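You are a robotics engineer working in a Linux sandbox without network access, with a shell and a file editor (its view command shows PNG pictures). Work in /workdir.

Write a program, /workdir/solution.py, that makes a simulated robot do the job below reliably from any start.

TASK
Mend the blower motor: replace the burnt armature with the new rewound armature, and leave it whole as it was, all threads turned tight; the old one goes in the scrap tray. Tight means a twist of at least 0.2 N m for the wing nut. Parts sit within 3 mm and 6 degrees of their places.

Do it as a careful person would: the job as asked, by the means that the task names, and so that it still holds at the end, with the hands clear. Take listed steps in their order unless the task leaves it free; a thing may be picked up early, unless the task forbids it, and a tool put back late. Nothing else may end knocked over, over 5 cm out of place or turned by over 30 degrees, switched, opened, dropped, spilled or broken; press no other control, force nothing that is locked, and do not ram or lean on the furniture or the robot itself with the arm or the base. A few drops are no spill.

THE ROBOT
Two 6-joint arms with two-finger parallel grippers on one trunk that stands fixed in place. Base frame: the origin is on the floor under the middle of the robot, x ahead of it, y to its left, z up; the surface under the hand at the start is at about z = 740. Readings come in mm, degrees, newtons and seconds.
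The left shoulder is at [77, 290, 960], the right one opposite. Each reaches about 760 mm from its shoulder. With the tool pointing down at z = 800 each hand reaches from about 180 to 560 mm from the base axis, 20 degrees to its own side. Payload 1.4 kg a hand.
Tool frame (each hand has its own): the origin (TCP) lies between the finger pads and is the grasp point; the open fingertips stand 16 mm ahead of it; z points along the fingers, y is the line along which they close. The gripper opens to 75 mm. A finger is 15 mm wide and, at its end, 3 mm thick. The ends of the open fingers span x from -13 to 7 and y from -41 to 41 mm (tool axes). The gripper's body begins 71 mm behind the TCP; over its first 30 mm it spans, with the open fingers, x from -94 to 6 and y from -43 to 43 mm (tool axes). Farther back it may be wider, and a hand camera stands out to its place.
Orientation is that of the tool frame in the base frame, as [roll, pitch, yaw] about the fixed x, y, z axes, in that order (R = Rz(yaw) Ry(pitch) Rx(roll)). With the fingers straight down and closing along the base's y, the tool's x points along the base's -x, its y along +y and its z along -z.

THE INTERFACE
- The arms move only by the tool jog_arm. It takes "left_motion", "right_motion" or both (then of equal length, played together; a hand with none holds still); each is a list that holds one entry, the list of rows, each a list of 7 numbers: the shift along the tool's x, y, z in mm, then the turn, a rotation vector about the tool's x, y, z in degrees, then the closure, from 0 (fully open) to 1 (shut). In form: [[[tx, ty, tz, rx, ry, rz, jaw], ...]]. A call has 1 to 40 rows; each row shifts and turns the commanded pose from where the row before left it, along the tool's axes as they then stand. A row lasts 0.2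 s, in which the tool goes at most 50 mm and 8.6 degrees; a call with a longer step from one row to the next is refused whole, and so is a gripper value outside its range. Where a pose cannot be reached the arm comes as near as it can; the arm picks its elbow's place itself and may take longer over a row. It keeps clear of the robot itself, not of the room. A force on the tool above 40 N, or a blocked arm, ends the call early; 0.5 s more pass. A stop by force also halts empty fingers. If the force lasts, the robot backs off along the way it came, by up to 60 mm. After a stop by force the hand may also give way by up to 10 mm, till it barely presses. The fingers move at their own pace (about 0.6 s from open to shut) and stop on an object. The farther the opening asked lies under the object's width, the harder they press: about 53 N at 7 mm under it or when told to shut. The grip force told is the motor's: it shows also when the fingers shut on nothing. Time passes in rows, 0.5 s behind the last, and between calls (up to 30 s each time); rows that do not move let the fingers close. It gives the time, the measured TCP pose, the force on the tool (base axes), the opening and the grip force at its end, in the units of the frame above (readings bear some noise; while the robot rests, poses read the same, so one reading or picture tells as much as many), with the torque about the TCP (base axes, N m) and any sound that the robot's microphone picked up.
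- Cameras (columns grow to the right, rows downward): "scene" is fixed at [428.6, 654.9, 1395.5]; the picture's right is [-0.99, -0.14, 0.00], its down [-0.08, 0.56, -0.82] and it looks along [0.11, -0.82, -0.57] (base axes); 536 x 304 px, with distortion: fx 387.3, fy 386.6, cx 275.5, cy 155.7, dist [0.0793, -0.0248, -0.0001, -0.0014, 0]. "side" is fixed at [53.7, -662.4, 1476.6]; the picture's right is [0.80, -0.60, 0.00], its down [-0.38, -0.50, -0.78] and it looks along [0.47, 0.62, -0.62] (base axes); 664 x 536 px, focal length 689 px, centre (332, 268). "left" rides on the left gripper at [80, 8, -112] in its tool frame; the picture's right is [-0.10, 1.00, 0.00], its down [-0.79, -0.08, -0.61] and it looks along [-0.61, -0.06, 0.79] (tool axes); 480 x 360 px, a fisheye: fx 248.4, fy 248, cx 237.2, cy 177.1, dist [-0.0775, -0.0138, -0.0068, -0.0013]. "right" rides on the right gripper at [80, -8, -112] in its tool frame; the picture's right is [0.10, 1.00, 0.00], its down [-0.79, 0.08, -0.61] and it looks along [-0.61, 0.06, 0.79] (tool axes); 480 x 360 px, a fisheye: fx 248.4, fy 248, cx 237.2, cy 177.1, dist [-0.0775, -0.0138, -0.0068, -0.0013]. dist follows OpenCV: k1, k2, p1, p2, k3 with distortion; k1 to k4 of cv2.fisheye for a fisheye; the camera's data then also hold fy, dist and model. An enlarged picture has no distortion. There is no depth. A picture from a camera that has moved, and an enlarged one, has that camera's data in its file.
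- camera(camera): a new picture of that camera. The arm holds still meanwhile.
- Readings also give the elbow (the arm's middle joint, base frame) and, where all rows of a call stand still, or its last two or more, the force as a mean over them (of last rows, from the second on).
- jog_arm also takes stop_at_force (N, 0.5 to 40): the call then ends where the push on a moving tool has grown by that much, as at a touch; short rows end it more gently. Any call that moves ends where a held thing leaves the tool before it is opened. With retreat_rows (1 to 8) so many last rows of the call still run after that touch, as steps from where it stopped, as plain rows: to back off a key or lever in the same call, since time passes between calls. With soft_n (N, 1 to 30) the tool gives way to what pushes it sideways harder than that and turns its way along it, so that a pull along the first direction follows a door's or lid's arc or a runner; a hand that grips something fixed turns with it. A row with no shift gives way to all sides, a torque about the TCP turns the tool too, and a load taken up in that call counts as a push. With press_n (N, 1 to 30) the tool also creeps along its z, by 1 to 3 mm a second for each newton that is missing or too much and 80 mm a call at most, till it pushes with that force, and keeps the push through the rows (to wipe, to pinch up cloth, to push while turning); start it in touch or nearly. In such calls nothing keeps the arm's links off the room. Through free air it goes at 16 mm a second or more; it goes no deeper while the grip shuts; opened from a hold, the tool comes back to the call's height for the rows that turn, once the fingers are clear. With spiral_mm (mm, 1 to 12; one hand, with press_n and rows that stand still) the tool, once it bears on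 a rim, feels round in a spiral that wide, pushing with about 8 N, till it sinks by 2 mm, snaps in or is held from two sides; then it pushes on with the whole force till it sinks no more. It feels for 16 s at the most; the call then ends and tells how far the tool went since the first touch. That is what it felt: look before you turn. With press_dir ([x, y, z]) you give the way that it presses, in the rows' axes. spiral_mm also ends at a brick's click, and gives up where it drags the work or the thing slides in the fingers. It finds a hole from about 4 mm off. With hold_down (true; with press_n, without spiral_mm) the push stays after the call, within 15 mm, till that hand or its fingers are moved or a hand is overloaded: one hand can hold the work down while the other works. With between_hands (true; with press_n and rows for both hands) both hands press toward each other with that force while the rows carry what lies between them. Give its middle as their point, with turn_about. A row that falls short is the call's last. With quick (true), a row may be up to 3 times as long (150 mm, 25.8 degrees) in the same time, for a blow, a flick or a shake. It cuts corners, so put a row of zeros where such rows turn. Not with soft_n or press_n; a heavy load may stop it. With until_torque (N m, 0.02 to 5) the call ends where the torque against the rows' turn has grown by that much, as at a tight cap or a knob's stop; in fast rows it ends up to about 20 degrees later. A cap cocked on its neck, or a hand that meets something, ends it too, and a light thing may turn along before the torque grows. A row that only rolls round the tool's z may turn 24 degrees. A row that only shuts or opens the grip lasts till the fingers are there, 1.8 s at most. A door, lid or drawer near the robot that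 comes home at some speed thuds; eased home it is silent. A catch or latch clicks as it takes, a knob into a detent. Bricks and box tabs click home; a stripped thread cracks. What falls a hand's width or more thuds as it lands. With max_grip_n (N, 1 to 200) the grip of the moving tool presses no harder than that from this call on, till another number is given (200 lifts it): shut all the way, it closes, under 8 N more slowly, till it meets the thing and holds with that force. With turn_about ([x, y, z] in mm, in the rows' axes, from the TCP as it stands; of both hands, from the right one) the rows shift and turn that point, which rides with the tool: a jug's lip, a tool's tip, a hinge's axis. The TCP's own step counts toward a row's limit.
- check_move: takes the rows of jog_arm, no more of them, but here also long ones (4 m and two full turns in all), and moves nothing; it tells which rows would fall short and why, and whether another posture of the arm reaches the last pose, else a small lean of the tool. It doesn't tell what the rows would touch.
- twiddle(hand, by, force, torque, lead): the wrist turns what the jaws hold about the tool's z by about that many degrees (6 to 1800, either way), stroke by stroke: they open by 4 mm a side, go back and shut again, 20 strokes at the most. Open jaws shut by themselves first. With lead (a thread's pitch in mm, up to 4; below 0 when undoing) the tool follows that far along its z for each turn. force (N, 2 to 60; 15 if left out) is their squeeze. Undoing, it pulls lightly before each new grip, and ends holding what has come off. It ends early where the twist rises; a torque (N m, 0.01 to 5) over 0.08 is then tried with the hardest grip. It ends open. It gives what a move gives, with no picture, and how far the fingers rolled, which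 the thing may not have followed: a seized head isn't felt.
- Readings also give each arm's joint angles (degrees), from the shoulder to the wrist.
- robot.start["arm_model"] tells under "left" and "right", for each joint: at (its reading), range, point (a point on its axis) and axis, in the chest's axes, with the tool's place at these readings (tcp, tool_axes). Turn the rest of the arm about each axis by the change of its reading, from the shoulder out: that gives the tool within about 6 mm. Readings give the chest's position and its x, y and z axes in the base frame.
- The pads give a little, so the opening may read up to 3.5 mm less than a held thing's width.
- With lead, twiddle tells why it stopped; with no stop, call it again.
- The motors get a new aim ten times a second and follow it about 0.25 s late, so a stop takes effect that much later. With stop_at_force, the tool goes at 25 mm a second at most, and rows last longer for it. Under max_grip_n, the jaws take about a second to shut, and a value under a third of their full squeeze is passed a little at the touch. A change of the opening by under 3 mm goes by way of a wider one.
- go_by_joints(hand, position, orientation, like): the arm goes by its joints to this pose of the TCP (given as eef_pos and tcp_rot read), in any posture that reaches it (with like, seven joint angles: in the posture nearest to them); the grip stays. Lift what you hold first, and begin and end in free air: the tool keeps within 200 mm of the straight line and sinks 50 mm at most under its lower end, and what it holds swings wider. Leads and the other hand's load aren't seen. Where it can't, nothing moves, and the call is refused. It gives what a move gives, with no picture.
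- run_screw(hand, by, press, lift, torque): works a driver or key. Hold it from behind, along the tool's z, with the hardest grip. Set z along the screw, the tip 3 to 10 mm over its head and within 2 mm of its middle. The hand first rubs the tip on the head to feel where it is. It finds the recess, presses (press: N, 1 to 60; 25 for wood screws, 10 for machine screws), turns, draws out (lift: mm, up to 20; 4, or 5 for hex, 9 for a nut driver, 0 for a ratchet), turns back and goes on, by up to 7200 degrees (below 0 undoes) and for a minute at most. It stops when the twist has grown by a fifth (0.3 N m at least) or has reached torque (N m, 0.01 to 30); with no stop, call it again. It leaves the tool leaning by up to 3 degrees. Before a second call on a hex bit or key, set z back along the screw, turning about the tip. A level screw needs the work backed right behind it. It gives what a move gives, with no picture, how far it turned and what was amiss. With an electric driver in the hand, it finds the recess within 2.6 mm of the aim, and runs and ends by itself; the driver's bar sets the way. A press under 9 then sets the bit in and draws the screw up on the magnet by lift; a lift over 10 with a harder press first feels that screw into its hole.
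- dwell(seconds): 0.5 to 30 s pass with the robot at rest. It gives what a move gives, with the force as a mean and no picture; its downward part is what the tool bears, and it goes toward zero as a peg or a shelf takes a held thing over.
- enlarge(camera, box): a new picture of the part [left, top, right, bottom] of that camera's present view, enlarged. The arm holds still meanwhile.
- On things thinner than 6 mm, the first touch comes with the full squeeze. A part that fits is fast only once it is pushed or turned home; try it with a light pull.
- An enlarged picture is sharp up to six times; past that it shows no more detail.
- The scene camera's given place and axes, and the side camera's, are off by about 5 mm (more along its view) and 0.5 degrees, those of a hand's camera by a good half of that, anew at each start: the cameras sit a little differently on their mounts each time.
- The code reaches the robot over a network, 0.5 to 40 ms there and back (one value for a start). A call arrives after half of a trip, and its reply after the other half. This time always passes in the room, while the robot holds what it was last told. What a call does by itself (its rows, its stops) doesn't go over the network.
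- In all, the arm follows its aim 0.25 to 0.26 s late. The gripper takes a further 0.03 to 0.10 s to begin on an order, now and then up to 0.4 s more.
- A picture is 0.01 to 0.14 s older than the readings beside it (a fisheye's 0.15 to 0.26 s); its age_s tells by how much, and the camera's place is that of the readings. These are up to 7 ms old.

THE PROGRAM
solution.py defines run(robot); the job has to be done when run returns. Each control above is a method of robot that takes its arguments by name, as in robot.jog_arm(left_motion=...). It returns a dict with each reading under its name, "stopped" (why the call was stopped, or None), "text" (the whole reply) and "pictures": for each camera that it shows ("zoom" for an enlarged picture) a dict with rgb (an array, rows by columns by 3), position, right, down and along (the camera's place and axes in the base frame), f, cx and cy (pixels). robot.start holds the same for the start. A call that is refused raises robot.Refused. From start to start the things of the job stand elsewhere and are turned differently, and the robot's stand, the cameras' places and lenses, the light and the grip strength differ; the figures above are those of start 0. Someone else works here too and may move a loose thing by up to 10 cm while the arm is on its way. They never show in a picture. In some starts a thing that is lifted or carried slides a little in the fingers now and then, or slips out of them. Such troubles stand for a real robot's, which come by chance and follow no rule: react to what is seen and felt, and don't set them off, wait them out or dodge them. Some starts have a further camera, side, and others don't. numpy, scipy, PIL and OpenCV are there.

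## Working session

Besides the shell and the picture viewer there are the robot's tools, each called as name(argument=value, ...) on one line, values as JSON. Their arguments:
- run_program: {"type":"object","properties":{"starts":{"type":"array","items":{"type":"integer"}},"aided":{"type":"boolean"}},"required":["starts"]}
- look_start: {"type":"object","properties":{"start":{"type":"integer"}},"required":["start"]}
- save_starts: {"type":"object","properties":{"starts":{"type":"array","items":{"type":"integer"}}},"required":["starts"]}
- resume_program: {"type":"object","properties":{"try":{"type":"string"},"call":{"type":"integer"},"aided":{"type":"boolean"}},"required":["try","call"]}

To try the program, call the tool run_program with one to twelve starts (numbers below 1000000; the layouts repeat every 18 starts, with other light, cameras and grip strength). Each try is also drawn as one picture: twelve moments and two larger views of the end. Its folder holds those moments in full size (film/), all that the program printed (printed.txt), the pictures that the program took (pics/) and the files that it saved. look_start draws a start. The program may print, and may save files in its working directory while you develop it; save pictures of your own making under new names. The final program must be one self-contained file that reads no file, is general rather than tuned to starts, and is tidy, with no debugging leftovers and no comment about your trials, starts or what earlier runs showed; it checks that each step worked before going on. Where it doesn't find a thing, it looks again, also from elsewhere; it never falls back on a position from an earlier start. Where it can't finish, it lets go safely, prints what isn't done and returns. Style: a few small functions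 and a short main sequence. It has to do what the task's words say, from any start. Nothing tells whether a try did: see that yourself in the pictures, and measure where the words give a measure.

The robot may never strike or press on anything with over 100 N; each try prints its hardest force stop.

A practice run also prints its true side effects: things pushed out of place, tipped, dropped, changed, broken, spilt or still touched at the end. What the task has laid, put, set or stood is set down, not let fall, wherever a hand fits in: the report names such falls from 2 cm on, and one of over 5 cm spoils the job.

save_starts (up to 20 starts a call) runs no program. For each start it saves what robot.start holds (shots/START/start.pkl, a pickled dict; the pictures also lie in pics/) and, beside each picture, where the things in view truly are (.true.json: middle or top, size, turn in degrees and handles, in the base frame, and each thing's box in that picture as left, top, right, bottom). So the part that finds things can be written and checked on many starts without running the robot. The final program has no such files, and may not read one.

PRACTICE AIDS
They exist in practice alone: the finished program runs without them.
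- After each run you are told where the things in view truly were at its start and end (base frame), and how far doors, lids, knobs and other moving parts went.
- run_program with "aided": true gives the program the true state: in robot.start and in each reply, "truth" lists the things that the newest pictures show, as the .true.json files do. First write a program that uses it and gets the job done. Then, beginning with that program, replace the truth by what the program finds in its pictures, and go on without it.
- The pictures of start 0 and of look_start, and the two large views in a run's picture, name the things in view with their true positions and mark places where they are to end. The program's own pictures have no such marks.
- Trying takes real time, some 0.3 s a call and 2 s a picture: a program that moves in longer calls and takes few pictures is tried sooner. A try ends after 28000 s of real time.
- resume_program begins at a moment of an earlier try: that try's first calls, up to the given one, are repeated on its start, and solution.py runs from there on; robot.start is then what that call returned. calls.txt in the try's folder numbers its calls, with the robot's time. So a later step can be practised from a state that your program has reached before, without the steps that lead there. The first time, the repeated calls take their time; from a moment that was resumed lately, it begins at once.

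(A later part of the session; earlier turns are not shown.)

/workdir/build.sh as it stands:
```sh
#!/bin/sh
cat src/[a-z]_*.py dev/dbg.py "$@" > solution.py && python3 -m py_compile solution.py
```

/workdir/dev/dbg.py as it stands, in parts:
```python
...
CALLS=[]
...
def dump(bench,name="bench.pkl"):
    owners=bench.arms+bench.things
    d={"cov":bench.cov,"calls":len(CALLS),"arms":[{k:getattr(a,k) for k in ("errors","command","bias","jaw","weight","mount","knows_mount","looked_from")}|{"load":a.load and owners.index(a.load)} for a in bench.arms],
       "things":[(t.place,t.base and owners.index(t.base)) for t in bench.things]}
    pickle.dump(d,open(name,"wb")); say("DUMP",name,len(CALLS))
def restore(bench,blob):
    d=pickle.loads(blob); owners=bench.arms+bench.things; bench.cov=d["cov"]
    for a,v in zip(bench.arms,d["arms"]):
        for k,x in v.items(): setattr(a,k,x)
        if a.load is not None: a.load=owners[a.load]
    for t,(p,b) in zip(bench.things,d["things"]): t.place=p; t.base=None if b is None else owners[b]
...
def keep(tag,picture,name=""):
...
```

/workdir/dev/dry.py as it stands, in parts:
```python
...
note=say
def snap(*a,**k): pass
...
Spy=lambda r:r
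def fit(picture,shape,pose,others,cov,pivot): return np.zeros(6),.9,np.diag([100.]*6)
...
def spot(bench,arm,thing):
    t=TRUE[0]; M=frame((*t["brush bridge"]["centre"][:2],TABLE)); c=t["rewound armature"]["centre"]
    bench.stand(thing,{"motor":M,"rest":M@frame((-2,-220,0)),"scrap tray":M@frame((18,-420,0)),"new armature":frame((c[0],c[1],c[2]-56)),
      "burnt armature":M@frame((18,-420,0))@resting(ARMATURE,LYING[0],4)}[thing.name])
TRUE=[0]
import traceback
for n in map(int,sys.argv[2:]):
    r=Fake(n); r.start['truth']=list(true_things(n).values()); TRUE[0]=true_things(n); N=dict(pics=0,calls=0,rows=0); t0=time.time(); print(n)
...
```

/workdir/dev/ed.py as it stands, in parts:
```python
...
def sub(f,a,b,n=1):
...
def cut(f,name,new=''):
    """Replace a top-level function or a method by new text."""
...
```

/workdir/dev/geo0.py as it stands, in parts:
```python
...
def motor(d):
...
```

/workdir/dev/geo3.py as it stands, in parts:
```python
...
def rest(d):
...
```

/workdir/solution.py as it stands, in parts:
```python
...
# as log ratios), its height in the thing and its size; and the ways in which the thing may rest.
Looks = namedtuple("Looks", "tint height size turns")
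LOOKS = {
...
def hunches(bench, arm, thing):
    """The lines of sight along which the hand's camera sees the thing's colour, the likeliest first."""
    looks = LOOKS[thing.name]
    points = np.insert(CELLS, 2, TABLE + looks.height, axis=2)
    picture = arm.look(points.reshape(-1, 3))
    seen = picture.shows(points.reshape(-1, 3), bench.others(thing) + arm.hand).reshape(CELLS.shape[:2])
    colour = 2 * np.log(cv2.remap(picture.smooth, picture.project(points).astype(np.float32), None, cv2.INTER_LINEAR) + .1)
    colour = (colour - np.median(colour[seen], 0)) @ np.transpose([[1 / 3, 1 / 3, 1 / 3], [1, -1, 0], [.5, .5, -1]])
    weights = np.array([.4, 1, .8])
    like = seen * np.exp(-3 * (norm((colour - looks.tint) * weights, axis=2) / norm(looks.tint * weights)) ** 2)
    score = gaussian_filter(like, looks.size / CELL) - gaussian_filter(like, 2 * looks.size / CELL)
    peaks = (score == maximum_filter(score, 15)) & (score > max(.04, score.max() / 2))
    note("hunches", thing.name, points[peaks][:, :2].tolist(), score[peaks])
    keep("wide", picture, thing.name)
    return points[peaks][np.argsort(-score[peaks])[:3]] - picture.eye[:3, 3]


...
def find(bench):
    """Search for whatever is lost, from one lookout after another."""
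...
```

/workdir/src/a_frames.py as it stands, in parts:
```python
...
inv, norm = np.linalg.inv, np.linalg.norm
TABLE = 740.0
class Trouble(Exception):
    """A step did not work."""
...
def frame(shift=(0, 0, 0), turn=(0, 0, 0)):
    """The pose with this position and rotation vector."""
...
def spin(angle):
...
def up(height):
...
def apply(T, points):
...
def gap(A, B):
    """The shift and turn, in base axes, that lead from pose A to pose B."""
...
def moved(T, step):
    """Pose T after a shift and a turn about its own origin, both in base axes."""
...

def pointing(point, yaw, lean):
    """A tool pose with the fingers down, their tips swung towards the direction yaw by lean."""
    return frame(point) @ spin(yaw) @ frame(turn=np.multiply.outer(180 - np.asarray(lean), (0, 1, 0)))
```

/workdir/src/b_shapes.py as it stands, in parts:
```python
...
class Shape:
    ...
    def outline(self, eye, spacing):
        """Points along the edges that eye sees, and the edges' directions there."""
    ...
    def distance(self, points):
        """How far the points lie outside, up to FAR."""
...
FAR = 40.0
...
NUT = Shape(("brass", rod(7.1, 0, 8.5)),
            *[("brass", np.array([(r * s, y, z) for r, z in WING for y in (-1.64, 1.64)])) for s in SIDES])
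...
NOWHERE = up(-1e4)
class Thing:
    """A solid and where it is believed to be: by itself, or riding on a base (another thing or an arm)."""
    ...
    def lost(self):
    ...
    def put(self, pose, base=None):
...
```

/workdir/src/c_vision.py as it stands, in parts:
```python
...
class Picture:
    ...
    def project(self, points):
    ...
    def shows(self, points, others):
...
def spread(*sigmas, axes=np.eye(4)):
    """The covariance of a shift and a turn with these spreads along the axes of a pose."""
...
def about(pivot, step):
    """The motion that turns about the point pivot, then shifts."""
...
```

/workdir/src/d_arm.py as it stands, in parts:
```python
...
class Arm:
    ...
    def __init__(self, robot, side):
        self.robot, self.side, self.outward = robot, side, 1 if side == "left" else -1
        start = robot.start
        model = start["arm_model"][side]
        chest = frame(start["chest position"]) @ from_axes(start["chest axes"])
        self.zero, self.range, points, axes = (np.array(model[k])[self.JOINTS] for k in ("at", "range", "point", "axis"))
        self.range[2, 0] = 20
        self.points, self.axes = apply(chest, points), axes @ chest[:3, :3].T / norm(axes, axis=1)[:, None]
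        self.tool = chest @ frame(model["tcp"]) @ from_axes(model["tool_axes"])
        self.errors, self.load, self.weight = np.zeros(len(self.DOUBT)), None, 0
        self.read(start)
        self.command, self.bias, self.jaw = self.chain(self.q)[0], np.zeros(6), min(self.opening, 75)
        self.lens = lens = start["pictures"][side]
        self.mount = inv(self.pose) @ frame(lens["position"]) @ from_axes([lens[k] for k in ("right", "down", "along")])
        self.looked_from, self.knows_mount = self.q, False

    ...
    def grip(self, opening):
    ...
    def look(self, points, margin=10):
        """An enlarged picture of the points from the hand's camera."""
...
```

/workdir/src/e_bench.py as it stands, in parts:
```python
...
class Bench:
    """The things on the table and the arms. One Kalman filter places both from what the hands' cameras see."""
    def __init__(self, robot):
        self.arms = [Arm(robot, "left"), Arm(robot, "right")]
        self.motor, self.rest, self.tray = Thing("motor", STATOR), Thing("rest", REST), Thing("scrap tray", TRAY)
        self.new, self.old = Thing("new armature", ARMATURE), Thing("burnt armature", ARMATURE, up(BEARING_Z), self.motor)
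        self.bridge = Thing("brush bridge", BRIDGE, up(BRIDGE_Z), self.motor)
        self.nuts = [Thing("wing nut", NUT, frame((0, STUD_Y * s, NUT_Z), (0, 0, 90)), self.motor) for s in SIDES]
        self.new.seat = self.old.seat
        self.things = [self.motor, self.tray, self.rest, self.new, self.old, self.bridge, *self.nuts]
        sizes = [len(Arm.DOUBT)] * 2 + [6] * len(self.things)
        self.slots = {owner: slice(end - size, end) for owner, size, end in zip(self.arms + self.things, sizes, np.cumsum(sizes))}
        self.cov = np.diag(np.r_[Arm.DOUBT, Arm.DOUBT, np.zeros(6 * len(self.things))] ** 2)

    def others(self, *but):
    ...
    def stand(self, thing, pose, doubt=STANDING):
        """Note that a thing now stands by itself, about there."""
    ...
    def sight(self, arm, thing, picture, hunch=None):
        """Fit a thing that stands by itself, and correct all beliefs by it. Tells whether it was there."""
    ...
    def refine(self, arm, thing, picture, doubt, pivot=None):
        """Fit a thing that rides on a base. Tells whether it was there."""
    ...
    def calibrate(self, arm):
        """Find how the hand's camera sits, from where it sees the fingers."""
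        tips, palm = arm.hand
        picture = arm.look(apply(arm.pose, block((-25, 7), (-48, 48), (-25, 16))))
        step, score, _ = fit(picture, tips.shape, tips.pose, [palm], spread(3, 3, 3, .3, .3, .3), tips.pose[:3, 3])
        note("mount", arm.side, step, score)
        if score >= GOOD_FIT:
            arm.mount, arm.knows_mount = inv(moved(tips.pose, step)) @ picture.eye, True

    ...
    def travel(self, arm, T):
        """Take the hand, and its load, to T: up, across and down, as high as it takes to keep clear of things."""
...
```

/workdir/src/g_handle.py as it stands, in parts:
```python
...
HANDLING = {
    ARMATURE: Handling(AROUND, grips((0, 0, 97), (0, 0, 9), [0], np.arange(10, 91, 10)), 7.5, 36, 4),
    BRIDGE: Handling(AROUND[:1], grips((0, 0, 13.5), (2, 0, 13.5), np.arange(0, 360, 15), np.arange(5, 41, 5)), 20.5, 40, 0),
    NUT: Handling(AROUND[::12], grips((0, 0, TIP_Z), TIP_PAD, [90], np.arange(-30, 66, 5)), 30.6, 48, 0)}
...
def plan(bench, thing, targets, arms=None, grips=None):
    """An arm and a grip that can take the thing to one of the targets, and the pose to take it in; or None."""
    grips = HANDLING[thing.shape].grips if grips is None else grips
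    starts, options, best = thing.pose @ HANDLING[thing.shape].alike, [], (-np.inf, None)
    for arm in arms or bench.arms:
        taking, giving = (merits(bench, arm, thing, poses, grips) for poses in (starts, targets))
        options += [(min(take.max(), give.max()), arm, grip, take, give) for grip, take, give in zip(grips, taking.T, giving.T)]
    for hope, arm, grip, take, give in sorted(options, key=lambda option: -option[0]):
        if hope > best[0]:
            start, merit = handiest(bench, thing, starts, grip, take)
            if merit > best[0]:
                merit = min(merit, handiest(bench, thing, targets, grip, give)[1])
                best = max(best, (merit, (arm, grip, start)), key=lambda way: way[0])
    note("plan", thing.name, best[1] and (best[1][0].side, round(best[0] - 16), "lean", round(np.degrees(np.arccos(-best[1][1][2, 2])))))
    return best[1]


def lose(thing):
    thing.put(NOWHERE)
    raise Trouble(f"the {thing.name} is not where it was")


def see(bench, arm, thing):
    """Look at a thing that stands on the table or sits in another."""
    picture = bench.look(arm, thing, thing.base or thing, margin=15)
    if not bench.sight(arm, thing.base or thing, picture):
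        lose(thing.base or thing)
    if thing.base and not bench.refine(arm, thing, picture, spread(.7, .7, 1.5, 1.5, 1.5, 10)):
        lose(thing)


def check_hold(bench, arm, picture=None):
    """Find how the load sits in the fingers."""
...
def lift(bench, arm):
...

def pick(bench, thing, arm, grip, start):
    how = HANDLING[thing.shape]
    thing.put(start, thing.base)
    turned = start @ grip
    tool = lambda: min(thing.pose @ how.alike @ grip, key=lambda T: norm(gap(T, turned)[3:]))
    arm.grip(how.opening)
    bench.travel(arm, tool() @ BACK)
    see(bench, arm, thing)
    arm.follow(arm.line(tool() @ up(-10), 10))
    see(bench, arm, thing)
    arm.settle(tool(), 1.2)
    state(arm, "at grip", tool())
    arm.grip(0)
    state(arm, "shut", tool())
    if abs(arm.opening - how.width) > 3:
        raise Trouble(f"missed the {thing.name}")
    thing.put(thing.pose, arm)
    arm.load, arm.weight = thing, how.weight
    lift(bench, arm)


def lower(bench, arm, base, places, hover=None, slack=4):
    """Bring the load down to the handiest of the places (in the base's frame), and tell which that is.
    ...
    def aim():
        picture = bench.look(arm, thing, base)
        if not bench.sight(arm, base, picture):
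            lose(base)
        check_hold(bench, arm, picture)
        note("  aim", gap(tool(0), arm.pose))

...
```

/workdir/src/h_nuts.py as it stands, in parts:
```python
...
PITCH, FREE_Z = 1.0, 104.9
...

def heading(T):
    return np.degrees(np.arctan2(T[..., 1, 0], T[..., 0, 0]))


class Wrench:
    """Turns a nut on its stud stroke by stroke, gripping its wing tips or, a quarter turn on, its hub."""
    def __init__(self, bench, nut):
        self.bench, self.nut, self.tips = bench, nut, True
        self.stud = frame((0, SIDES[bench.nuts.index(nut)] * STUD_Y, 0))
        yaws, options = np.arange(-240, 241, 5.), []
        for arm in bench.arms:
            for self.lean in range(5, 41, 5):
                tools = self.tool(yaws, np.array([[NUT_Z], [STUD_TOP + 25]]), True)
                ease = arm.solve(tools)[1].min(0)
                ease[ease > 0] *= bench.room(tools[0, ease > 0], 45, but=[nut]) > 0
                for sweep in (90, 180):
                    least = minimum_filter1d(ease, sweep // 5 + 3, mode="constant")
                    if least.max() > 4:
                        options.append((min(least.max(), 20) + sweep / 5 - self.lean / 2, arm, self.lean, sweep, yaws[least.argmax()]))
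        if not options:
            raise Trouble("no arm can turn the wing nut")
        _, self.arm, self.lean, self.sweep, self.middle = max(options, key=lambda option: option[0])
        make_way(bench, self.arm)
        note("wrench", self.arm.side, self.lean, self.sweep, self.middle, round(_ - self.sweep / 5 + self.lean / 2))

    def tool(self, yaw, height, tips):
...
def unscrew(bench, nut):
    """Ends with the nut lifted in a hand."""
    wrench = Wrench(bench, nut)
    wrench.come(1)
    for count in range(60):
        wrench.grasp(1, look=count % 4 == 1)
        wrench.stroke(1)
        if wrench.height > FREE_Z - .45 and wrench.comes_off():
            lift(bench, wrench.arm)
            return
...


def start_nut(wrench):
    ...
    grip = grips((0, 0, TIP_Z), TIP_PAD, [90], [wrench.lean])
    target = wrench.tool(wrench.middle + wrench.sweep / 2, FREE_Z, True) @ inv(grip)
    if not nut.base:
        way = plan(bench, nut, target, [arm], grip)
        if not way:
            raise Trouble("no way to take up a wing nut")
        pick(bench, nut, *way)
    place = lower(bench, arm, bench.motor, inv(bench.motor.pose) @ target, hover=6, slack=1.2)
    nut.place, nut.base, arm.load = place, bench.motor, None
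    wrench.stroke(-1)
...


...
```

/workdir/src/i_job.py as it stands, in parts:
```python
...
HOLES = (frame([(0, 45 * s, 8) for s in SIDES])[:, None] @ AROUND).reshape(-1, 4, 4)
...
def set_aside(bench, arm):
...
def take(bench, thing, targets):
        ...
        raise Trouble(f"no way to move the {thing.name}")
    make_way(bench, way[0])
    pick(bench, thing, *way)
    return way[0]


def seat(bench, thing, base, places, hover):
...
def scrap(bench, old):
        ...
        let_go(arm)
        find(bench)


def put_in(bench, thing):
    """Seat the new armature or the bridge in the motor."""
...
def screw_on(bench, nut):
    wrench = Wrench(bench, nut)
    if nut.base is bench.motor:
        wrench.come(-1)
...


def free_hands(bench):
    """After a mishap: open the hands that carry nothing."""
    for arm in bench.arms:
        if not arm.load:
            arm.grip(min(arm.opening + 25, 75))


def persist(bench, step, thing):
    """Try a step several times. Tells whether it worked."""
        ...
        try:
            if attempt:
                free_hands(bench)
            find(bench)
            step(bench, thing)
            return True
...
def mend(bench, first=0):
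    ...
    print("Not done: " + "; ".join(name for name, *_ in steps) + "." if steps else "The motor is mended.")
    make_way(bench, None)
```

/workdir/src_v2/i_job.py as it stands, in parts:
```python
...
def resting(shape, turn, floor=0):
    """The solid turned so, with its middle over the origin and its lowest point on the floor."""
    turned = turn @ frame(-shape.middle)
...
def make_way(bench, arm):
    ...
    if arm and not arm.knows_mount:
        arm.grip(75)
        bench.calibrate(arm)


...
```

View /workdir/my/a.jpg

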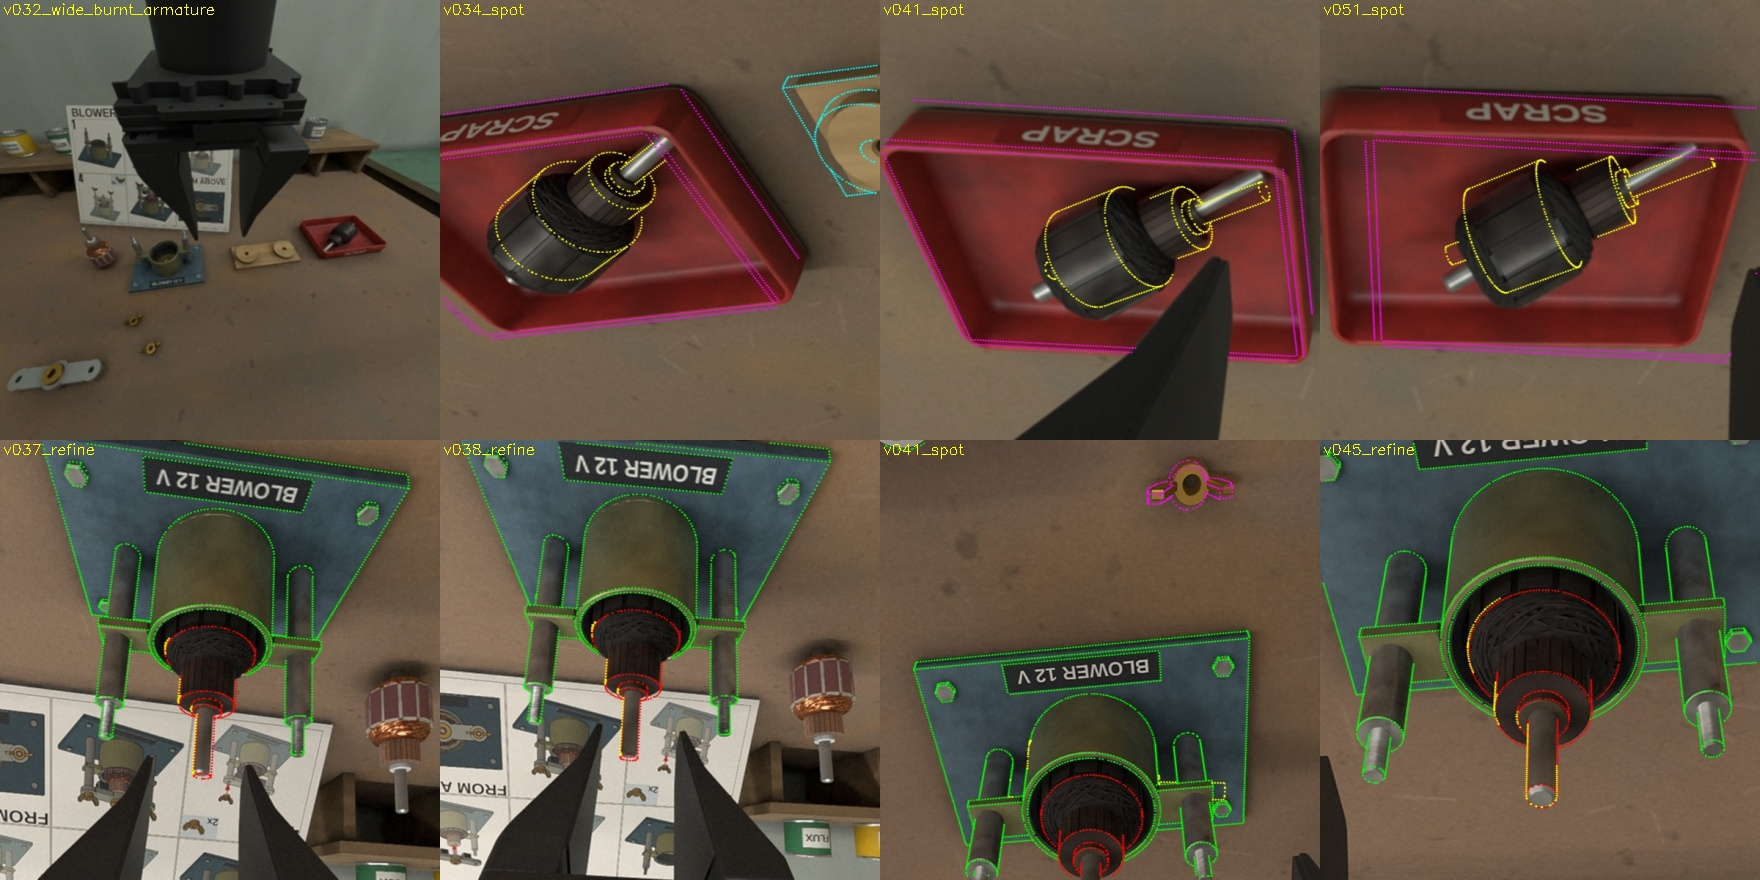

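```bash
cd /workdir; export PYTHONPATH=$PYTHONPATH:dev
cat > src/f_search.py <<'E'


# ---------------------------------------------------------------- searching the table

def resting(shape, turn, floor=0):
    """The solid turned so, with its middle over the origin and its lowest point on the floor."""
    turned = turn @ frame(-shape.middle)
    return up(floor - apply(turned, shape.corners)[..., 2].min(-1)) @ turned


def tilted(*angles):
    """Turns that tilt a thing by each of these angles, in any direction."""
    return np.vstack([AROUND[::2] @ frame(turn=(angle, 0, 0)) for angle in angles])


AROUND = spin(np.arange(0, 360, 15))
CELL = 4
CELLS = np.mgrid[200:701:CELL, -520:521:CELL].transpose(1, 2, 0)
# A patch that gives a thing away: its colour against the table's (brightness, red over green and yellow over blue,
# as log ratios), its height in the thing and its size; and the ways in which the thing may rest.
Looks = namedtuple("Looks", "tint height size turns")
LOOKS = {
    "motor": Looks((-.3, -.35, -.5), 7, 55, AROUND),
    "scrap tray": Looks((-.4, .9, .4), 10, 45, AROUND[:12]),
    "rest": Looks((.35, 0, .15), 13, 35, AROUND[:12]),
    "new armature": Looks((-.1, .3, .4), 58, 14, np.r_[AROUND[:1], tilted(90, 106)]),
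    "burnt armature": Looks((-1.1, -.1, -.2), 45, 18, np.r_[AROUND[:1], tilted(90, 106)]),
    "brush bridge": Looks((-.2, 0, .6), 14, 9, AROUND[:12]),
    "wing nut": Looks((-.2, 0, .6), 8, 9, AROUND[:12:2])}
LOOKOUTS = [(380, 90, 10), (380, 280, 10), (290, 180, 5), (440, 180, 20)]
HUNCH = spread(14, 14, 14, 4, 4, 9)


def park(bench, arm):
    home = pointing((270, 300 * arm.outward, 1020), 0, 10)
    if norm(gap(arm.pose, home)) > 30:
        bench.travel(arm, home)


def in_view(picture, thing, others):
    return picture.shows(apply(thing.pose, thing.shape.surface), others).mean() > .85


def overlook(bench, arm, x, y, lean):
    """Give the table to one arm, and sight from a lookout what is in plain view. What is not there is lost."""
    park(bench, bench.arms[arm is bench.arms[0]])
    bench.travel(arm, pointing((x, y * arm.outward, 990), 0, lean))
    bench.working = arm
    if not arm.load:
        arm.grip(75)
        bench.calibrate(arm)
    for thing in bench.others():
        if not thing.base:
            picture = bench.look(arm, thing, margin=30)
            hiding = [other for other in bench.others(thing) if other.base is not thing] + arm.hand
            if thing is bench.motor:
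                bench.sight(arm, thing, picture)
            elif in_view(picture, thing, hiding) and not bench.sight(arm, thing, picture):
                thing.put(NOWHERE)


def hunches(bench, arm, thing):
    """The lines of sight along which the hand's camera sees the thing's colour, the likeliest first."""
    looks = LOOKS[thing.name]
    points = np.insert(CELLS, 2, TABLE + looks.height, axis=2)
    picture = arm.look(points.reshape(-1, 3))
    seen = picture.shows(points.reshape(-1, 3), bench.others(thing) + arm.hand).reshape(CELLS.shape[:2])
    colour = 2 * np.log(cv2.remap(picture.smooth, picture.project(points).astype(np.float32), None, cv2.INTER_LINEAR) + .1)
    colour = (colour - np.median(colour[seen], 0)) @ np.transpose([[1 / 3, 1 / 3, 1 / 3], [1, -1, 0], [.5, .5, -1]])
    weights = np.array([.4, 1, .8])
    like = seen * np.exp(-3 * (norm((colour - looks.tint) * weights, axis=2) / norm(looks.tint * weights)) ** 2)
    score = gaussian_filter(like, looks.size / CELL) - gaussian_filter(like, 2 * looks.size / CELL)
    peaks = (score == maximum_filter(score, 15)) & (score > max(.07, score.max() / 2))
    note("hunches", thing.name, points[peaks][:, :2].tolist(), score[peaks])
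    keep("wide", picture, thing.name)
    return points[peaks][np.argsort(-score[peaks])[:3]] - picture.eye[:3, 3]


def spot(bench, arm, thing):
    """Look for a thing on the table by its colour, and confirm it by its outline."""
    looks, eye = LOOKS[thing.name], (arm.pose @ arm.mount)[:3, 3]
    for ray in hunches(bench, arm, thing):
        poses = resting(thing.shape, looks.turns, TABLE)
        patch = (poses @ up(looks.height))[:, :3, 3]
        poses = frame(eye + ray * (patch[:, 2:] - eye[2]) / ray[2] - patch) @ poses
        picture = bench.look(arm, *(Thing("", thing.shape, pose) for pose in poses))
        fits = []
        for pose in poses:
            thing.put(pose)
            step, score, _ = fit(picture, thing.shape, pose, bench.others(thing) + arm.hand, HUNCH, thing.middle)
            fits.append((score, about(thing.middle, step * [1, 1, 0, 0, 0, 1]) @ pose))
        thing.put(max(fits, key=lambda found: found[0])[1])
        apart = [other for other in bench.others(thing) if other.base is not thing]
        room = min([FAR] + [other.shape.distance(apply(inv(other.pose), thing.corners)).min() for other in apart])
        tilt = .1 if thing.pose[2, 2] > .99 and room > 10 else 3
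        bench.stand(thing, thing.pose, spread(50, 50, .3 if room > 10 else 8, tilt, tilt, 20))
        note("  turns", np.array([f[0] for f in fits]), "in view", in_view(picture, thing, arm.hand), round(room))
        found = (in_view(picture, thing, arm.hand) and room > -8 and bench.sight(arm, thing, picture, HUNCH)
                 and bench.sight(arm, thing, bench.look(arm, thing)))
        snap("spot", picture, bench.others(), arm.hand)
        if found:
            note("found", thing.name, thing.middle, thing.pose[:3, 2], heading(thing.pose).round())
            return
    thing.put(NOWHERE)


def spot_in_motor(bench, arm, thing):
    """Look for a part at its own place in the motor, unless another is there."""
    if thing.seat is None or any(other.seat is thing.seat and other.base is bench.motor for other in bench.things):
        return
    picture = bench.look(arm, Thing("", thing.shape, thing.seat, bench.motor), margin=15)
    for turn in AROUND[:12:2] if thing.shape is NUT else AROUND[:1]:
        thing.place, thing.base = thing.seat @ up(3) @ turn, bench.motor
        if bench.refine(arm, thing, picture, spread(1.5, 1.5, 4, 3, 3, 10 if thing.shape is NUT else 2)):
            return
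    thing.put(NOWHERE)


def missing(bench):
    return [thing for thing in bench.things if thing.lost and thing is not bench.rest]


def take_stock(bench):
    """Look over the table, from one lookout after another until nothing is missing."""
    arms = sorted(bench.arms, key=lambda arm: arm is not bench.working)
    for post in LOOKOUTS:
        for arm in arms:
            overlook(bench, arm, *post)
            for thing in bench.things:
                for look_for in (spot_in_motor, spot):
                    if thing.lost and not thing.base:
                        look_for(bench, arm, thing)
            if not missing(bench):
                return
    raise Trouble(f"cannot find the {missing(bench)[0].name}")


def engage(bench, arm):
    """Let this arm take over the work."""
    if arm is not bench.working:
        overlook(bench, arm, *LOOKOUTS[0])
    for thing in missing(bench):
        lose(bench, thing)


def lose(bench, thing):
    """Give up the belief in where a thing is. The motor is bolted down, so there only the doubt grows."""
    if thing is bench.motor:
        bench.stand(thing, thing.pose)
    else:
        thing.put(NOWHERE)
    raise Trouble(f"the {thing.name} is not where it was")
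E
python3 - <<'E'
from ed import *
f='e_bench.py'
sub(f,'''        self.new.seat = self.old.seat
''','''        self.new.seat, self.working = self.old.seat, None
''')
sub(f,'''            arm.mount, arm.knows_mount = inv(moved(tips.pose, step)) @ picture.eye, True''','''            arm.mount, arm.mount_fit = inv(moved(tips.pose, step)) @ picture.eye, score''')
sub(f,'''        tips, palm = arm.hand
''','''        arm.grip(75)
        tips, palm = arm.hand
''')
sub('d_arm.py','self.looked_from, self.knows_mount = self.q, False','self.looked_from, self.mount_fit = self.q, 0')
sub('f_search.py','''    if not arm.load:
        arm.grip(75)
        bench''','''    if not arm.load and not arm.mount_fit:
        bench''')
sub('/workdir/dev/dbg.py','"knows_mount"','"mount_fit"')
sub('/workdir/dev/dbg.py','''"calls":len(CALLS),''','''"calls":len(CALLS),"working":bench.working and bench.arms.index(bench.working),''')
sub('/workdir/dev/dbg.py','''bench.cov=d["cov"]''','''bench.cov=d["cov"]; bench.working=None if d["working"] is None else bench.arms[d["working"]]''')
f='g_handle.py'
cut(f,'lose')
sub(f,'lose(thing.base or thing)','lose(bench, thing.base or thing)'); sub(f,'lose(thing)','lose(bench, thing)'); sub(f,'lose(base)','lose(bench, base)')
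sub(f,'''    """An arm and a grip that can take the thing to one of the targets, and the pose to take it in; or None."""''','''    """An arm and a grip that can take the thing to one of the targets; or None."""''')
sub(f,'''                best = max(best, (merit, (arm, grip, start)), key=lambda way: way[0])
''','''                best = max(best, (merit, (arm, inv(thing.pose) @ start @ grip)), key=lambda way: way[0])
''')
sub(f,'''def pick(bench, thing, arm, grip, start):
    how = HANDLING[thing.shape]
    thing.put(start, thing.base)
    turned = start @ grip
''','''def pick(bench, thing, arm, grip):
    how, turned = HANDLING[thing.shape], thing.pose @ grip
    engage(bench, arm)
''')
f='h_nuts.py'
cut(f,'heading')
sub('a_frames.py','def pointing(','''def heading(T):
    return np.degrees(np.arctan2(T[..., 1, 0], T[..., 0, 0]))


def pointing(''')
sub(f,'make_way(bench, self.arm)','engage(bench, self.arm)')
sub(f,'lift(bench, wrench.arm)','check_hold(bench, wrench.arm)')
sub(f,'''    target = wrench.tool(wrench.middle + wrench.sweep / 2, FREE_Z, True) @ inv(grip)
    if not nut.base:
        way = plan(bench, nut, target, [arm], grip)
        if not way:
            raise Trouble("no way to take up a wing nut")
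        pick(bench, nut, *way)
    place = lower(bench, arm, bench.motor, inv(bench.motor.pose) @ target, hover=6, slack=1.2)
''','''    yaws = wrench.middle + wrench.sweep / 2 - np.arange(0, wrench.sweep - 59, 15)
    places = (inv(bench.motor.pose) @ wrench.tool(yaws, FREE_Z, True) @ inv(grip) @ HANDLING[NUT].alike[:, None]).reshape(-1, 4, 4)
    way = plan(bench, nut, bench.motor.pose @ places, [arm], grip)
    if not way:
        raise Trouble("no way to take up a wing nut")
    pick(bench, nut, *way)
    place = lower(bench, arm, bench.motor, places, hover=6, slack=1.2)
''')
f='i_job.py'
sub(f,'    make_way(bench, way[0])\n','')
sub(f,'''        find(bench)


def put_in''','''        take_stock(bench)
    old.put(old.pose, tray)


def put_in''')
sub(f,'''    wrench = Wrench(bench, nut)
    if nut.base is''','''    if nut.base in bench.arms:
        set_aside(bench, nut.base)
    wrench = Wrench(bench, nut)
    if nut.base is''')
sub(f,'''            if attempt:
                free_hands(bench)
            find(bench)
''','''            if attempt or missing(bench):
                free_hands(bench)
                take_stock(bench)
''')
sub(f,'    make_way(bench, None)','''    for arm in bench.arms:
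        park(bench, arm)''')
sub('/workdir/dev/dry.py','LYING[0]','tilted(90)[0]')
sub('/workdir/dev/dry.py','TRUE=[0]','TRUE=[0]\ndef spot_in_motor(*a): pass\ndef in_view(*a): return True')
E
cat > dev/x17.py <<'E'

def run(robot):
    robot=Spy(robot); bench=Bench(robot)
    def step(bench,thing):
        seat(bench,thing,bench.rest,HOLES,18)
        bench.stand(thing,thing.pose,spread(1,1,1,1,1,5))
    persist(bench,step,bench.new)
E
(V=TROUBLE python3 dev/dry.py dev/x16.py 0 7 5 > my/d1.txt &  V=plan,TROUBLE python3 dev/dry.py dev/x17.py $(seq 0 17) > my/d2.txt; wait); cat my/d1.txt my/d2.txt | tr -s ' \n' ' ' | sed 's/ s \([0-9]\)/ s\n\1/g; s/plan //g; s/.lean., //g' | cut -c1-220
```

```text
0 The motor is mended. {'pics': 83, 'calls': 376, 'rows': 3167.0} 18 s
7 The motor is mended. {'pics': 83, 'calls': 380, 'rows': 3221.0} 19 s
5 Trouble: a wing nut jams before it is down. TROUBLE 0 a wing nut jams before it is down The motor is mended. {'pics': 85, 'calls': 304, 'rows': 2891.5} 17 s
0 new armature ('left', 21, 40) {'pics': 7, 'calls': 19, 'rows': 144.5} 1 s
1 new armature ('left', 23, 30) {'pics': 7, 'calls': 19, 'rows': 162.5} 1 s
2 new armature ('left', 21, 40) {'pics': 7, 'calls': 19, 'rows': 156.5} 1 s
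3 new armature ('left', 24, 20) {'pics': 7, 'calls': 18, 'rows': 140.0} 1 s
4 new armature ('left', 21, 40) {'pics': 7, 'calls': 19, 'rows': 141.5} 1 s
5 new armature ('left', 24, 20) {'pics': 7, 'calls': 18, 'rows': 148.0} 1 s
6 new armature ('left', 24, 20) {'pics': 7, 'calls': 18, 'rows': 152.0} 1 s
7 new armature ('right', 24, 20) {'pics': 12, 'calls': 21, 'rows': 190.0} 1 s
8 new armature ('left', 21, 40) {'pics': 7, 'calls': 19, 'rows': 153.5} 1 s
9 new armature ('right', 24, 20) {'pics': 12, 'calls': 21, 'rows': 172.0} 1 s
10 new armature ('left', 24, 20) {'pics': 7, 'calls': 18, 'rows': 155.0} 1 s
11 new armature ('left', 23, 30) {'pics': 7, 'calls': 18, 'rows': 143.0} 1 s
12 new armature ('left', 23, 30) {'pics': 7, 'calls': 18, 'rows': 140.0} 1 s
13 new armature ('left', 24, 20) {'pics': 7, 'calls': 18, 'rows': 146.0} 1 s
14 new armature ('right', 24, 20) {'pics': 12, 'calls': 21, 'rows': 194.0} 1 s
15 new armature ('left', 24, 20) {'pics': 7, 'calls': 18, 'rows': 164.0} 1 s
16 new armature ('left', 25, 10) {'pics': 7, 'calls': 18, 'rows': 146.0} 1 s
17 new armature ('left', 23, 30) {'pics': 7, 'calls': 18, 'rows': 154.0} 1 s 
```

```bash
cd /workdir; ./build.sh dev/x17.py
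```

```text
(no output)
```

run_program(starts=[18,19,20,21,22,23,24,25,26,27,28,29])

```text
start 18: the program ran to its end; ended at 84 s after 59 calls; force stops 0; side effects: none; picture: runs/033_start18/film.png
truly, at the start (base frame, mm): rewound armature middle [634.0, 115.0, 796.0], turned 174.0 degrees; brush bridge middle [497.0, 70.0, 831.0], turned -90.0 degrees; wing nut middle [497.0, 116.0, 848.0], turned -90.0 degrees; wing nut middle [497.0, 24.0, 848.0], turned -90.0 degrees; burnt armature middle [497.0, 70.0, 806.0], turned -90.0 degrees; scrap top [515.0, -350.0, 744.0], turned -90.0 degrees; scrap tray middle [515.0, -350.0, 755.0], turned -90.0 degrees
truly, at the end (base frame, mm): rewound armature middle [495.0, -105.0, 804.0], turned 157.0 degrees; brush bridge middle [497.0, 70.0, 831.0], turned -90.0 degrees; wing nut middle [497.0, 116.0, 848.0], turned -90.0 degrees; wing nut middle [497.0, 24.0, 848.0], turned -90.0 degrees; burnt armature middle [497.0, 70.0, 806.0], turned -90.0 degrees; scrap top [515.0, -350.0, 744.0], turned -90.0 degrees; scrap tray middle [515.0, -350.0, 755.0], turned -90.0 degrees; leaflet middle [850.0, 54.0, 873.0], turned -95.0 degrees

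start 19: the program ran to its end; ended at 124 s after 89 calls; force stops 0; side effects: none; picture: runs/033_start19/film.png
truly, at the start (base frame, mm): rewound armature middle [447.0, 308.0, 796.0], turned -38.0 degrees; brush bridge middle [547.0, 220.0, 831.0], turned -90.0 degrees; wing nut middle [547.0, 266.0, 848.0], turned -90.0 degrees; wing nut middle [547.0, 174.0, 848.0], turned -90.0 degrees; burnt armature middle [547.0, 220.0, 806.0], turned -90.0 degrees; scrap top [565.0, -200.0, 744.0], turned -90.0 degrees; scrap tray middle [565.0, -200.0, 755.0], turned -90.0 degrees
truly, at the end (base frame, mm): rewound armature middle [545.0, 45.0, 804.0], turned -33.0 degrees; brush bridge middle [547.0, 220.0, 831.0], turned -90.0 degrees; wing nut middle [547.0, 266.0, 848.0], turned -90.0 degrees; wing nut middle [547.0, 174.0, 848.0], turned -90.0 degrees; burnt armature middle [547.0, 220.0, 806.0], turned -90.0 degrees; scrap top [565.0, -200.0, 744.0], turned -90.0 degrees; leaflet middle [769.0, 24.0, 873.0], turned -93.0 degrees; scrap tray middle [565.0, -200.0, 755.0], turned -90.0 degrees
Trouble: the new armature does not go home.

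start 20: the program ran to its end; ended at 81 s after 55 calls; force stops 0; side effects: none; picture: runs/033_start20/film.png
truly, at the start (base frame, mm): rewound armature middle [583.0, 224.0, 796.0], turned 44.0 degrees; brush bridge middle [497.0, 70.0, 831.0], turned -90.0 degrees; wing nut middle [497.0, 116.0, 848.0], turned -90.0 degrees; wing nut middle [497.0, 24.0, 848.0], turned -90.0 degrees; burnt armature middle [497.0, 70.0, 806.0], turned -90.0 degrees; scrap top [515.0, -350.0, 744.0], turned -90.0 degrees; scrap tray middle [515.0, -350.0, 755.0], turned -90.0 degrees
truly, at the end (base frame, mm): rewound armature middle [495.0, -105.0, 804.0], turned 31.0 degrees; brush bridge middle [497.0, 70.0, 831.0], turned -90.0 degrees; wing nut middle [497.0, 116.0, 848.0], turned -90.0 degrees; wing nut middle [497.0, 24.0, 848.0], turned -90.0 degrees; burnt armature middle [497.0, 70.0, 806.0], turned -90.0 degrees; scrap top [515.0, -350.0, 744.0], turned -90.0 degrees; scrap tray middle [515.0, -350.0, 755.0], turned -90.0 degrees; leaflet middle [759.0, -2.0, 873.0], turned -93.0 degrees

start 21: the program ran to its end; ended at 99 s after 71 calls; force stops 0; side effects: none; picture: runs/033_start21/film.png
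truly, at the start (base frame, mm): rewound armature middle [549.0, 120.0, 796.0], turned 142.0 degrees; brush bridge middle [447.0, 170.0, 831.0], turned -90.0 degrees; wing nut middle [447.0, 216.0, 848.0], turned -90.0 degrees; wing nut middle [447.0, 124.0, 848.0], turned -90.0 degrees; burnt armature middle [447.0, 170.0, 806.0], turned -90.0 degrees; scrap top [465.0, -250.0, 744.0], turned -90.0 degrees; scrap tray middle [465.0, -250.0, 755.0], turned -90.0 degrees
truly, at the end (base frame, mm): rewound armature middle [445.0, -5.0, 804.0], turned 150.0 degrees; brush bridge middle [447.0, 170.0, 831.0], turned -90.0 degrees; wing nut middle [447.0, 216.0, 848.0], turned -90.0 degrees; wing nut middle [447.0, 124.0, 848.0], turned -90.0 degrees; burnt armature middle [447.0, 170.0, 806.0], turned -90.0 degrees; scrap top [465.0, -250.0, 744.0], turned -90.0 degrees; scrap tray middle [465.0, -250.0, 755.0], turned -90.0 degrees; leaflet middle [769.0, 49.0, 873.0], turned -85.0 degrees

start 22: the program ran to its end; ended at 97 s after 75 calls; force stops 0; side effects: none; picture: runs/033_start22/film.png
truly, at the start (base frame, mm): rewound armature middle [591.0, 6.0, 796.0], turned -89.0 degrees; brush bridge middle [497.0, 70.0, 831.0], turned -90.0 degrees; wing nut middle [497.0, 116.0, 848.0], turned -90.0 degrees; wing nut middle [497.0, 24.0, 848.0], turned -90.0 degrees; burnt armature middle [497.0, 70.0, 806.0], turned -90.0 degrees; scrap top [515.0, -350.0, 744.0], turned -90.0 degrees
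truly, at the end (base frame, mm): rewound armature middle [495.0, -105.0, 804.0], turned -110.0 degrees; brush bridge middle [497.0, 70.0, 831.0], turned -90.0 degrees; wing nut middle [497.0, 116.0, 848.0], turned -90.0 degrees; wing nut middle [497.0, 24.0, 848.0], turned -90.0 degrees; burnt armature middle [497.0, 70.0, 806.0], turned -90.0 degrees; scrap top [515.0, -350.0, 744.0], turned -90.0 degrees; scrap tray middle [515.0, -350.0, 755.0], turned -90.0 degrees; leaflet middle [813.0, 40.0, 873.0], turned -94.0 degrees

start 23: the program ran to its end; ended at 152 s after 106 calls; force stops 0; side effects: bl new is still touched; picture: runs/033_start23/film.png
truly, at the start (base frame, mm): rewound armature middle [528.0, 308.0, 796.0], turned -10.0 degrees; brush bridge middle [497.0, 170.0, 831.0], turned -90.0 degrees; wing nut middle [497.0, 216.0, 848.0], turned -90.0 degrees; wing nut middle [497.0, 124.0, 848.0], turned -90.0 degrees; burnt armature middle [497.0, 170.0, 806.0], turned -90.0 degrees; scrap top [515.0, -250.0, 744.0], turned -90.0 degrees; scrap tray middle [515.0, -250.0, 755.0], turned -90.0 degrees
truly, at the end (base frame, mm): rewound armature middle [500.0, -11.0, 855.0], turned -6.0 degrees; brush bridge middle [497.0, 170.0, 831.0], turned -90.0 degrees; wing nut middle [497.0, 216.0, 848.0], turned -90.0 degrees; wing nut middle [497.0, 124.0, 848.0], turned -90.0 degrees; burnt armature middle [497.0, 170.0, 806.0], turned -90.0 degrees; scrap top [515.0, -250.0, 744.0], turned -90.0 degrees; scrap tray middle [515.0, -250.0, 755.0], turned -90.0 degrees; leaflet middle [721.0, 201.0, 873.0], turned -104.0 degrees
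Trouble: the rest is not where it was.
Trouble: the rest is not where it was.
Trouble: the rest is not where it was.
Trouble: the rest is not where it was.
Trouble: the rest is not where it was.

start 24: the program ran to its end; ended at 151 s after 111 calls; force stops 0; side effects: none; picture: runs/033_start24/film.png
truly, at the start (base frame, mm): rewound armature middle [515.0, 36.0, 796.0], turned -153.0 degrees; brush bridge middle [497.0, 170.0, 831.0], turned -90.0 degrees; wing nut middle [497.0, 216.0, 848.0], turned -90.0 degrees; wing nut middle [497.0, 124.0, 848.0], turned -90.0 degrees; burnt armature middle [497.0, 170.0, 806.0], turned -90.0 degrees; scrap top [515.0, -250.0, 744.0], turned -90.0 degrees; scrap tray middle [515.0, -250.0, 755.0], turned -90.0 degrees
truly, at the end (base frame, mm): rewound armature middle [495.0, -5.0, 804.0], turned -151.0 degrees; brush bridge middle [497.0, 170.0, 831.0], turned -90.0 degrees; wing nut middle [497.0, 216.0, 848.0], turned -90.0 degrees; wing nut middle [497.0, 124.0, 848.0], turned -90.0 degrees; burnt armature middle [497.0, 170.0, 806.0], turned -90.0 degrees; scrap top [515.0, -250.0, 744.0], turned -90.0 degrees; scrap tray middle [515.0, -250.0, 755.0], turned -90.0 degrees; leaflet middle [764.0, 31.0, 873.0], turned -109.0 degrees
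Trouble: the rest is not where it was.

start 25: the program ran to its end; ended at 88 s after 56 calls; force stops 0; side effects: none; picture: runs/033_start25/film.png
truly, at the start (base frame, mm): rewound armature middle [552.0, -124.0, 796.0], turned 157.0 degrees; brush bridge middle [497.0, 120.0, 831.0], turned -90.0 degrees; wing nut middle [497.0, 166.0, 848.0], turned -90.0 degrees; wing nut middle [497.0, 74.0, 848.0], turned -90.0 degrees; burnt armature middle [497.0, 120.0, 806.0], turned -90.0 degrees; scrap top [515.0, -300.0, 744.0], turned -90.0 degrees; scrap tray middle [515.0, -300.0, 755.0], turned -90.0 degrees
truly, at the end (base frame, mm): rewound armature middle [495.0, -55.0, 804.0], turned 160.0 degrees; brush bridge middle [497.0, 120.0, 831.0], turned -90.0 degrees; wing nut middle [497.0, 166.0, 848.0], turned -90.0 degrees; wing nut middle [497.0, 74.0, 848.0], turned -90.0 degrees; burnt armature middle [497.0, 120.0, 806.0], turned -90.0 degrees; scrap top [515.0, -300.0, 744.0], turned -90.0 degrees; scrap tray middle [515.0, -300.0, 755.0], turned -90.0 degrees; leaflet middle [702.0, 169.0, 873.0], turned -90.0 degrees

start 26: the program ran to its end; ended at 79 s after 55 calls; force stops 0; side effects: none; picture: runs/033_start26/film.png
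truly, at the start (base frame, mm): rewound armature middle [619.0, 113.0, 796.0], turned -133.0 degrees; brush bridge middle [497.0, 270.0, 831.0], turned -90.0 degrees; wing nut middle [497.0, 316.0, 848.0], turned -90.0 degrees; wing nut middle [497.0, 224.0, 848.0], turned -90.0 degrees; burnt armature middle [497.0, 270.0, 806.0], turned -90.0 degrees; scrap top [515.0, -150.0, 744.0], turned -90.0 degrees; scrap tray middle [515.0, -150.0, 755.0], turned -90.0 degrees
truly, at the end (base frame, mm): rewound armature middle [495.0, 95.0, 804.0], turned -135.0 degrees; brush bridge middle [497.0, 270.0, 831.0], turned -90.0 degrees; wing nut middle [497.0, 316.0, 848.0], turned -90.0 degrees; wing nut middle [497.0, 224.0, 848.0], turned -90.0 degrees; burnt armature middle [497.0, 270.0, 806.0], turned -90.0 degrees; scrap top [515.0, -150.0, 744.0], turned -90.0 degrees; scrap tray middle [515.0, -150.0, 755.0], turned -90.0 degrees; leaflet middle [806.0, 126.0, 873.0], turned -79.0 degrees

start 27: the program ran to its end; ended at 78 s after 56 calls; force stops 0; side effects: none; picture: runs/033_start27/film.png
truly, at the start (base frame, mm): rewound armature middle [517.0, -97.0, 804.0], turned -147.0 degrees; brush bridge middle [497.0, 120.0, 831.0], turned -90.0 degrees; wing nut middle [497.0, 166.0, 848.0], turned -90.0 degrees; wing nut middle [497.0, 74.0, 848.0], turned -90.0 degrees; burnt armature middle [497.0, 120.0, 806.0], turned -90.0 degrees; scrap top [515.0, -300.0, 744.0], turned -90.0 degrees; scrap tray middle [515.0, -300.0, 755.0], turned -90.0 degrees
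truly, at the end (base frame, mm): rewound armature middle [495.0, -55.0, 804.0], turned -147.0 degrees; brush bridge middle [497.0, 120.0, 831.0], turned -90.0 degrees; wing nut middle [497.0, 166.0, 848.0], turned -90.0 degrees; wing nut middle [497.0, 74.0, 848.0], turned -90.0 degrees; burnt armature middle [497.0, 120.0, 806.0], turned -90.0 degrees; scrap top [515.0, -300.0, 744.0], turned -90.0 degrees; scrap tray middle [515.0, -300.0, 755.0], turned -90.0 degrees; leaflet middle [793.0, 37.0, 873.0], turned -85.0 degrees

start 28: the program ran to its end; ended at 84 s after 57 calls; force stops 0; side effects: none; picture: runs/033_start28/film.png
truly, at the start (base frame, mm): rewound armature middle [425.0, 126.0, 796.0], turned -35.0 degrees; brush bridge middle [497.0, 220.0, 831.0], turned -90.0 degrees; wing nut middle [497.0, 266.0, 848.0], turned -90.0 degrees; wing nut middle [497.0, 174.0, 848.0], turned -90.0 degrees; burnt armature middle [497.0, 220.0, 806.0], turned -90.0 degrees; scrap top [515.0, -200.0, 744.0], turned -90.0 degrees; scrap tray middle [515.0, -200.0, 755.0], turned -90.0 degrees
truly, at the end (base frame, mm): rewound armature middle [494.0, 45.0, 804.0], turned -32.0 degrees; brush bridge middle [497.0, 220.0, 831.0], turned -90.0 degrees; wing nut middle [497.0, 266.0, 848.0], turned -90.0 degrees; wing nut middle [497.0, 174.0, 848.0], turned -90.0 degrees; burnt armature middle [497.0, 220.0, 806.0], turned -90.0 degrees; scrap top [515.0, -200.0, 744.0], turned -90.0 degrees; scrap tray middle [515.0, -200.0, 755.0], turned -90.0 degrees; leaflet middle [824.0, 180.0, 873.0], turned -88.0 degrees

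start 29: the program ran to its end; ended at 63 s after 43 calls; force stops 0; side effects: none; picture: runs/033_start29/film.png
truly, at the start (base frame, mm): rewound armature middle [582.0, 69.0, 796.0], turned 36.0 degrees; brush bridge middle [447.0, 270.0, 831.0], turned -90.0 degrees; wing nut middle [447.0, 316.0, 848.0], turned -90.0 degrees; wing nut middle [447.0, 224.0, 848.0], turned -90.0 degrees; burnt armature middle [447.0, 270.0, 806.0], turned -90.0 degrees; scrap top [465.0, -150.0, 744.0], turned -90.0 degrees; scrap tray middle [465.0, -150.0, 755.0], turned -90.0 degrees
truly, at the end (base frame, mm): rewound armature middle [445.0, 5.0, 804.0], turned 31.0 degrees; brush bridge middle [447.0, 270.0, 831.0], turned -90.0 degrees; wing nut middle [447.0, 316.0, 848.0], turned -90.0 degrees; wing nut middle [447.0, 224.0, 848.0], turned -90.0 degrees; burnt armature middle [447.0, 270.0, 806.0], turned -90.0 degrees; scrap top [465.0, -150.0, 744.0], turned -90.0 degrees; scrap tray middle [465.0, -150.0, 755.0], turned -90.0 degrees; leaflet middle [793.0, 198.0, 873.0], turned -82.0 degrees
```

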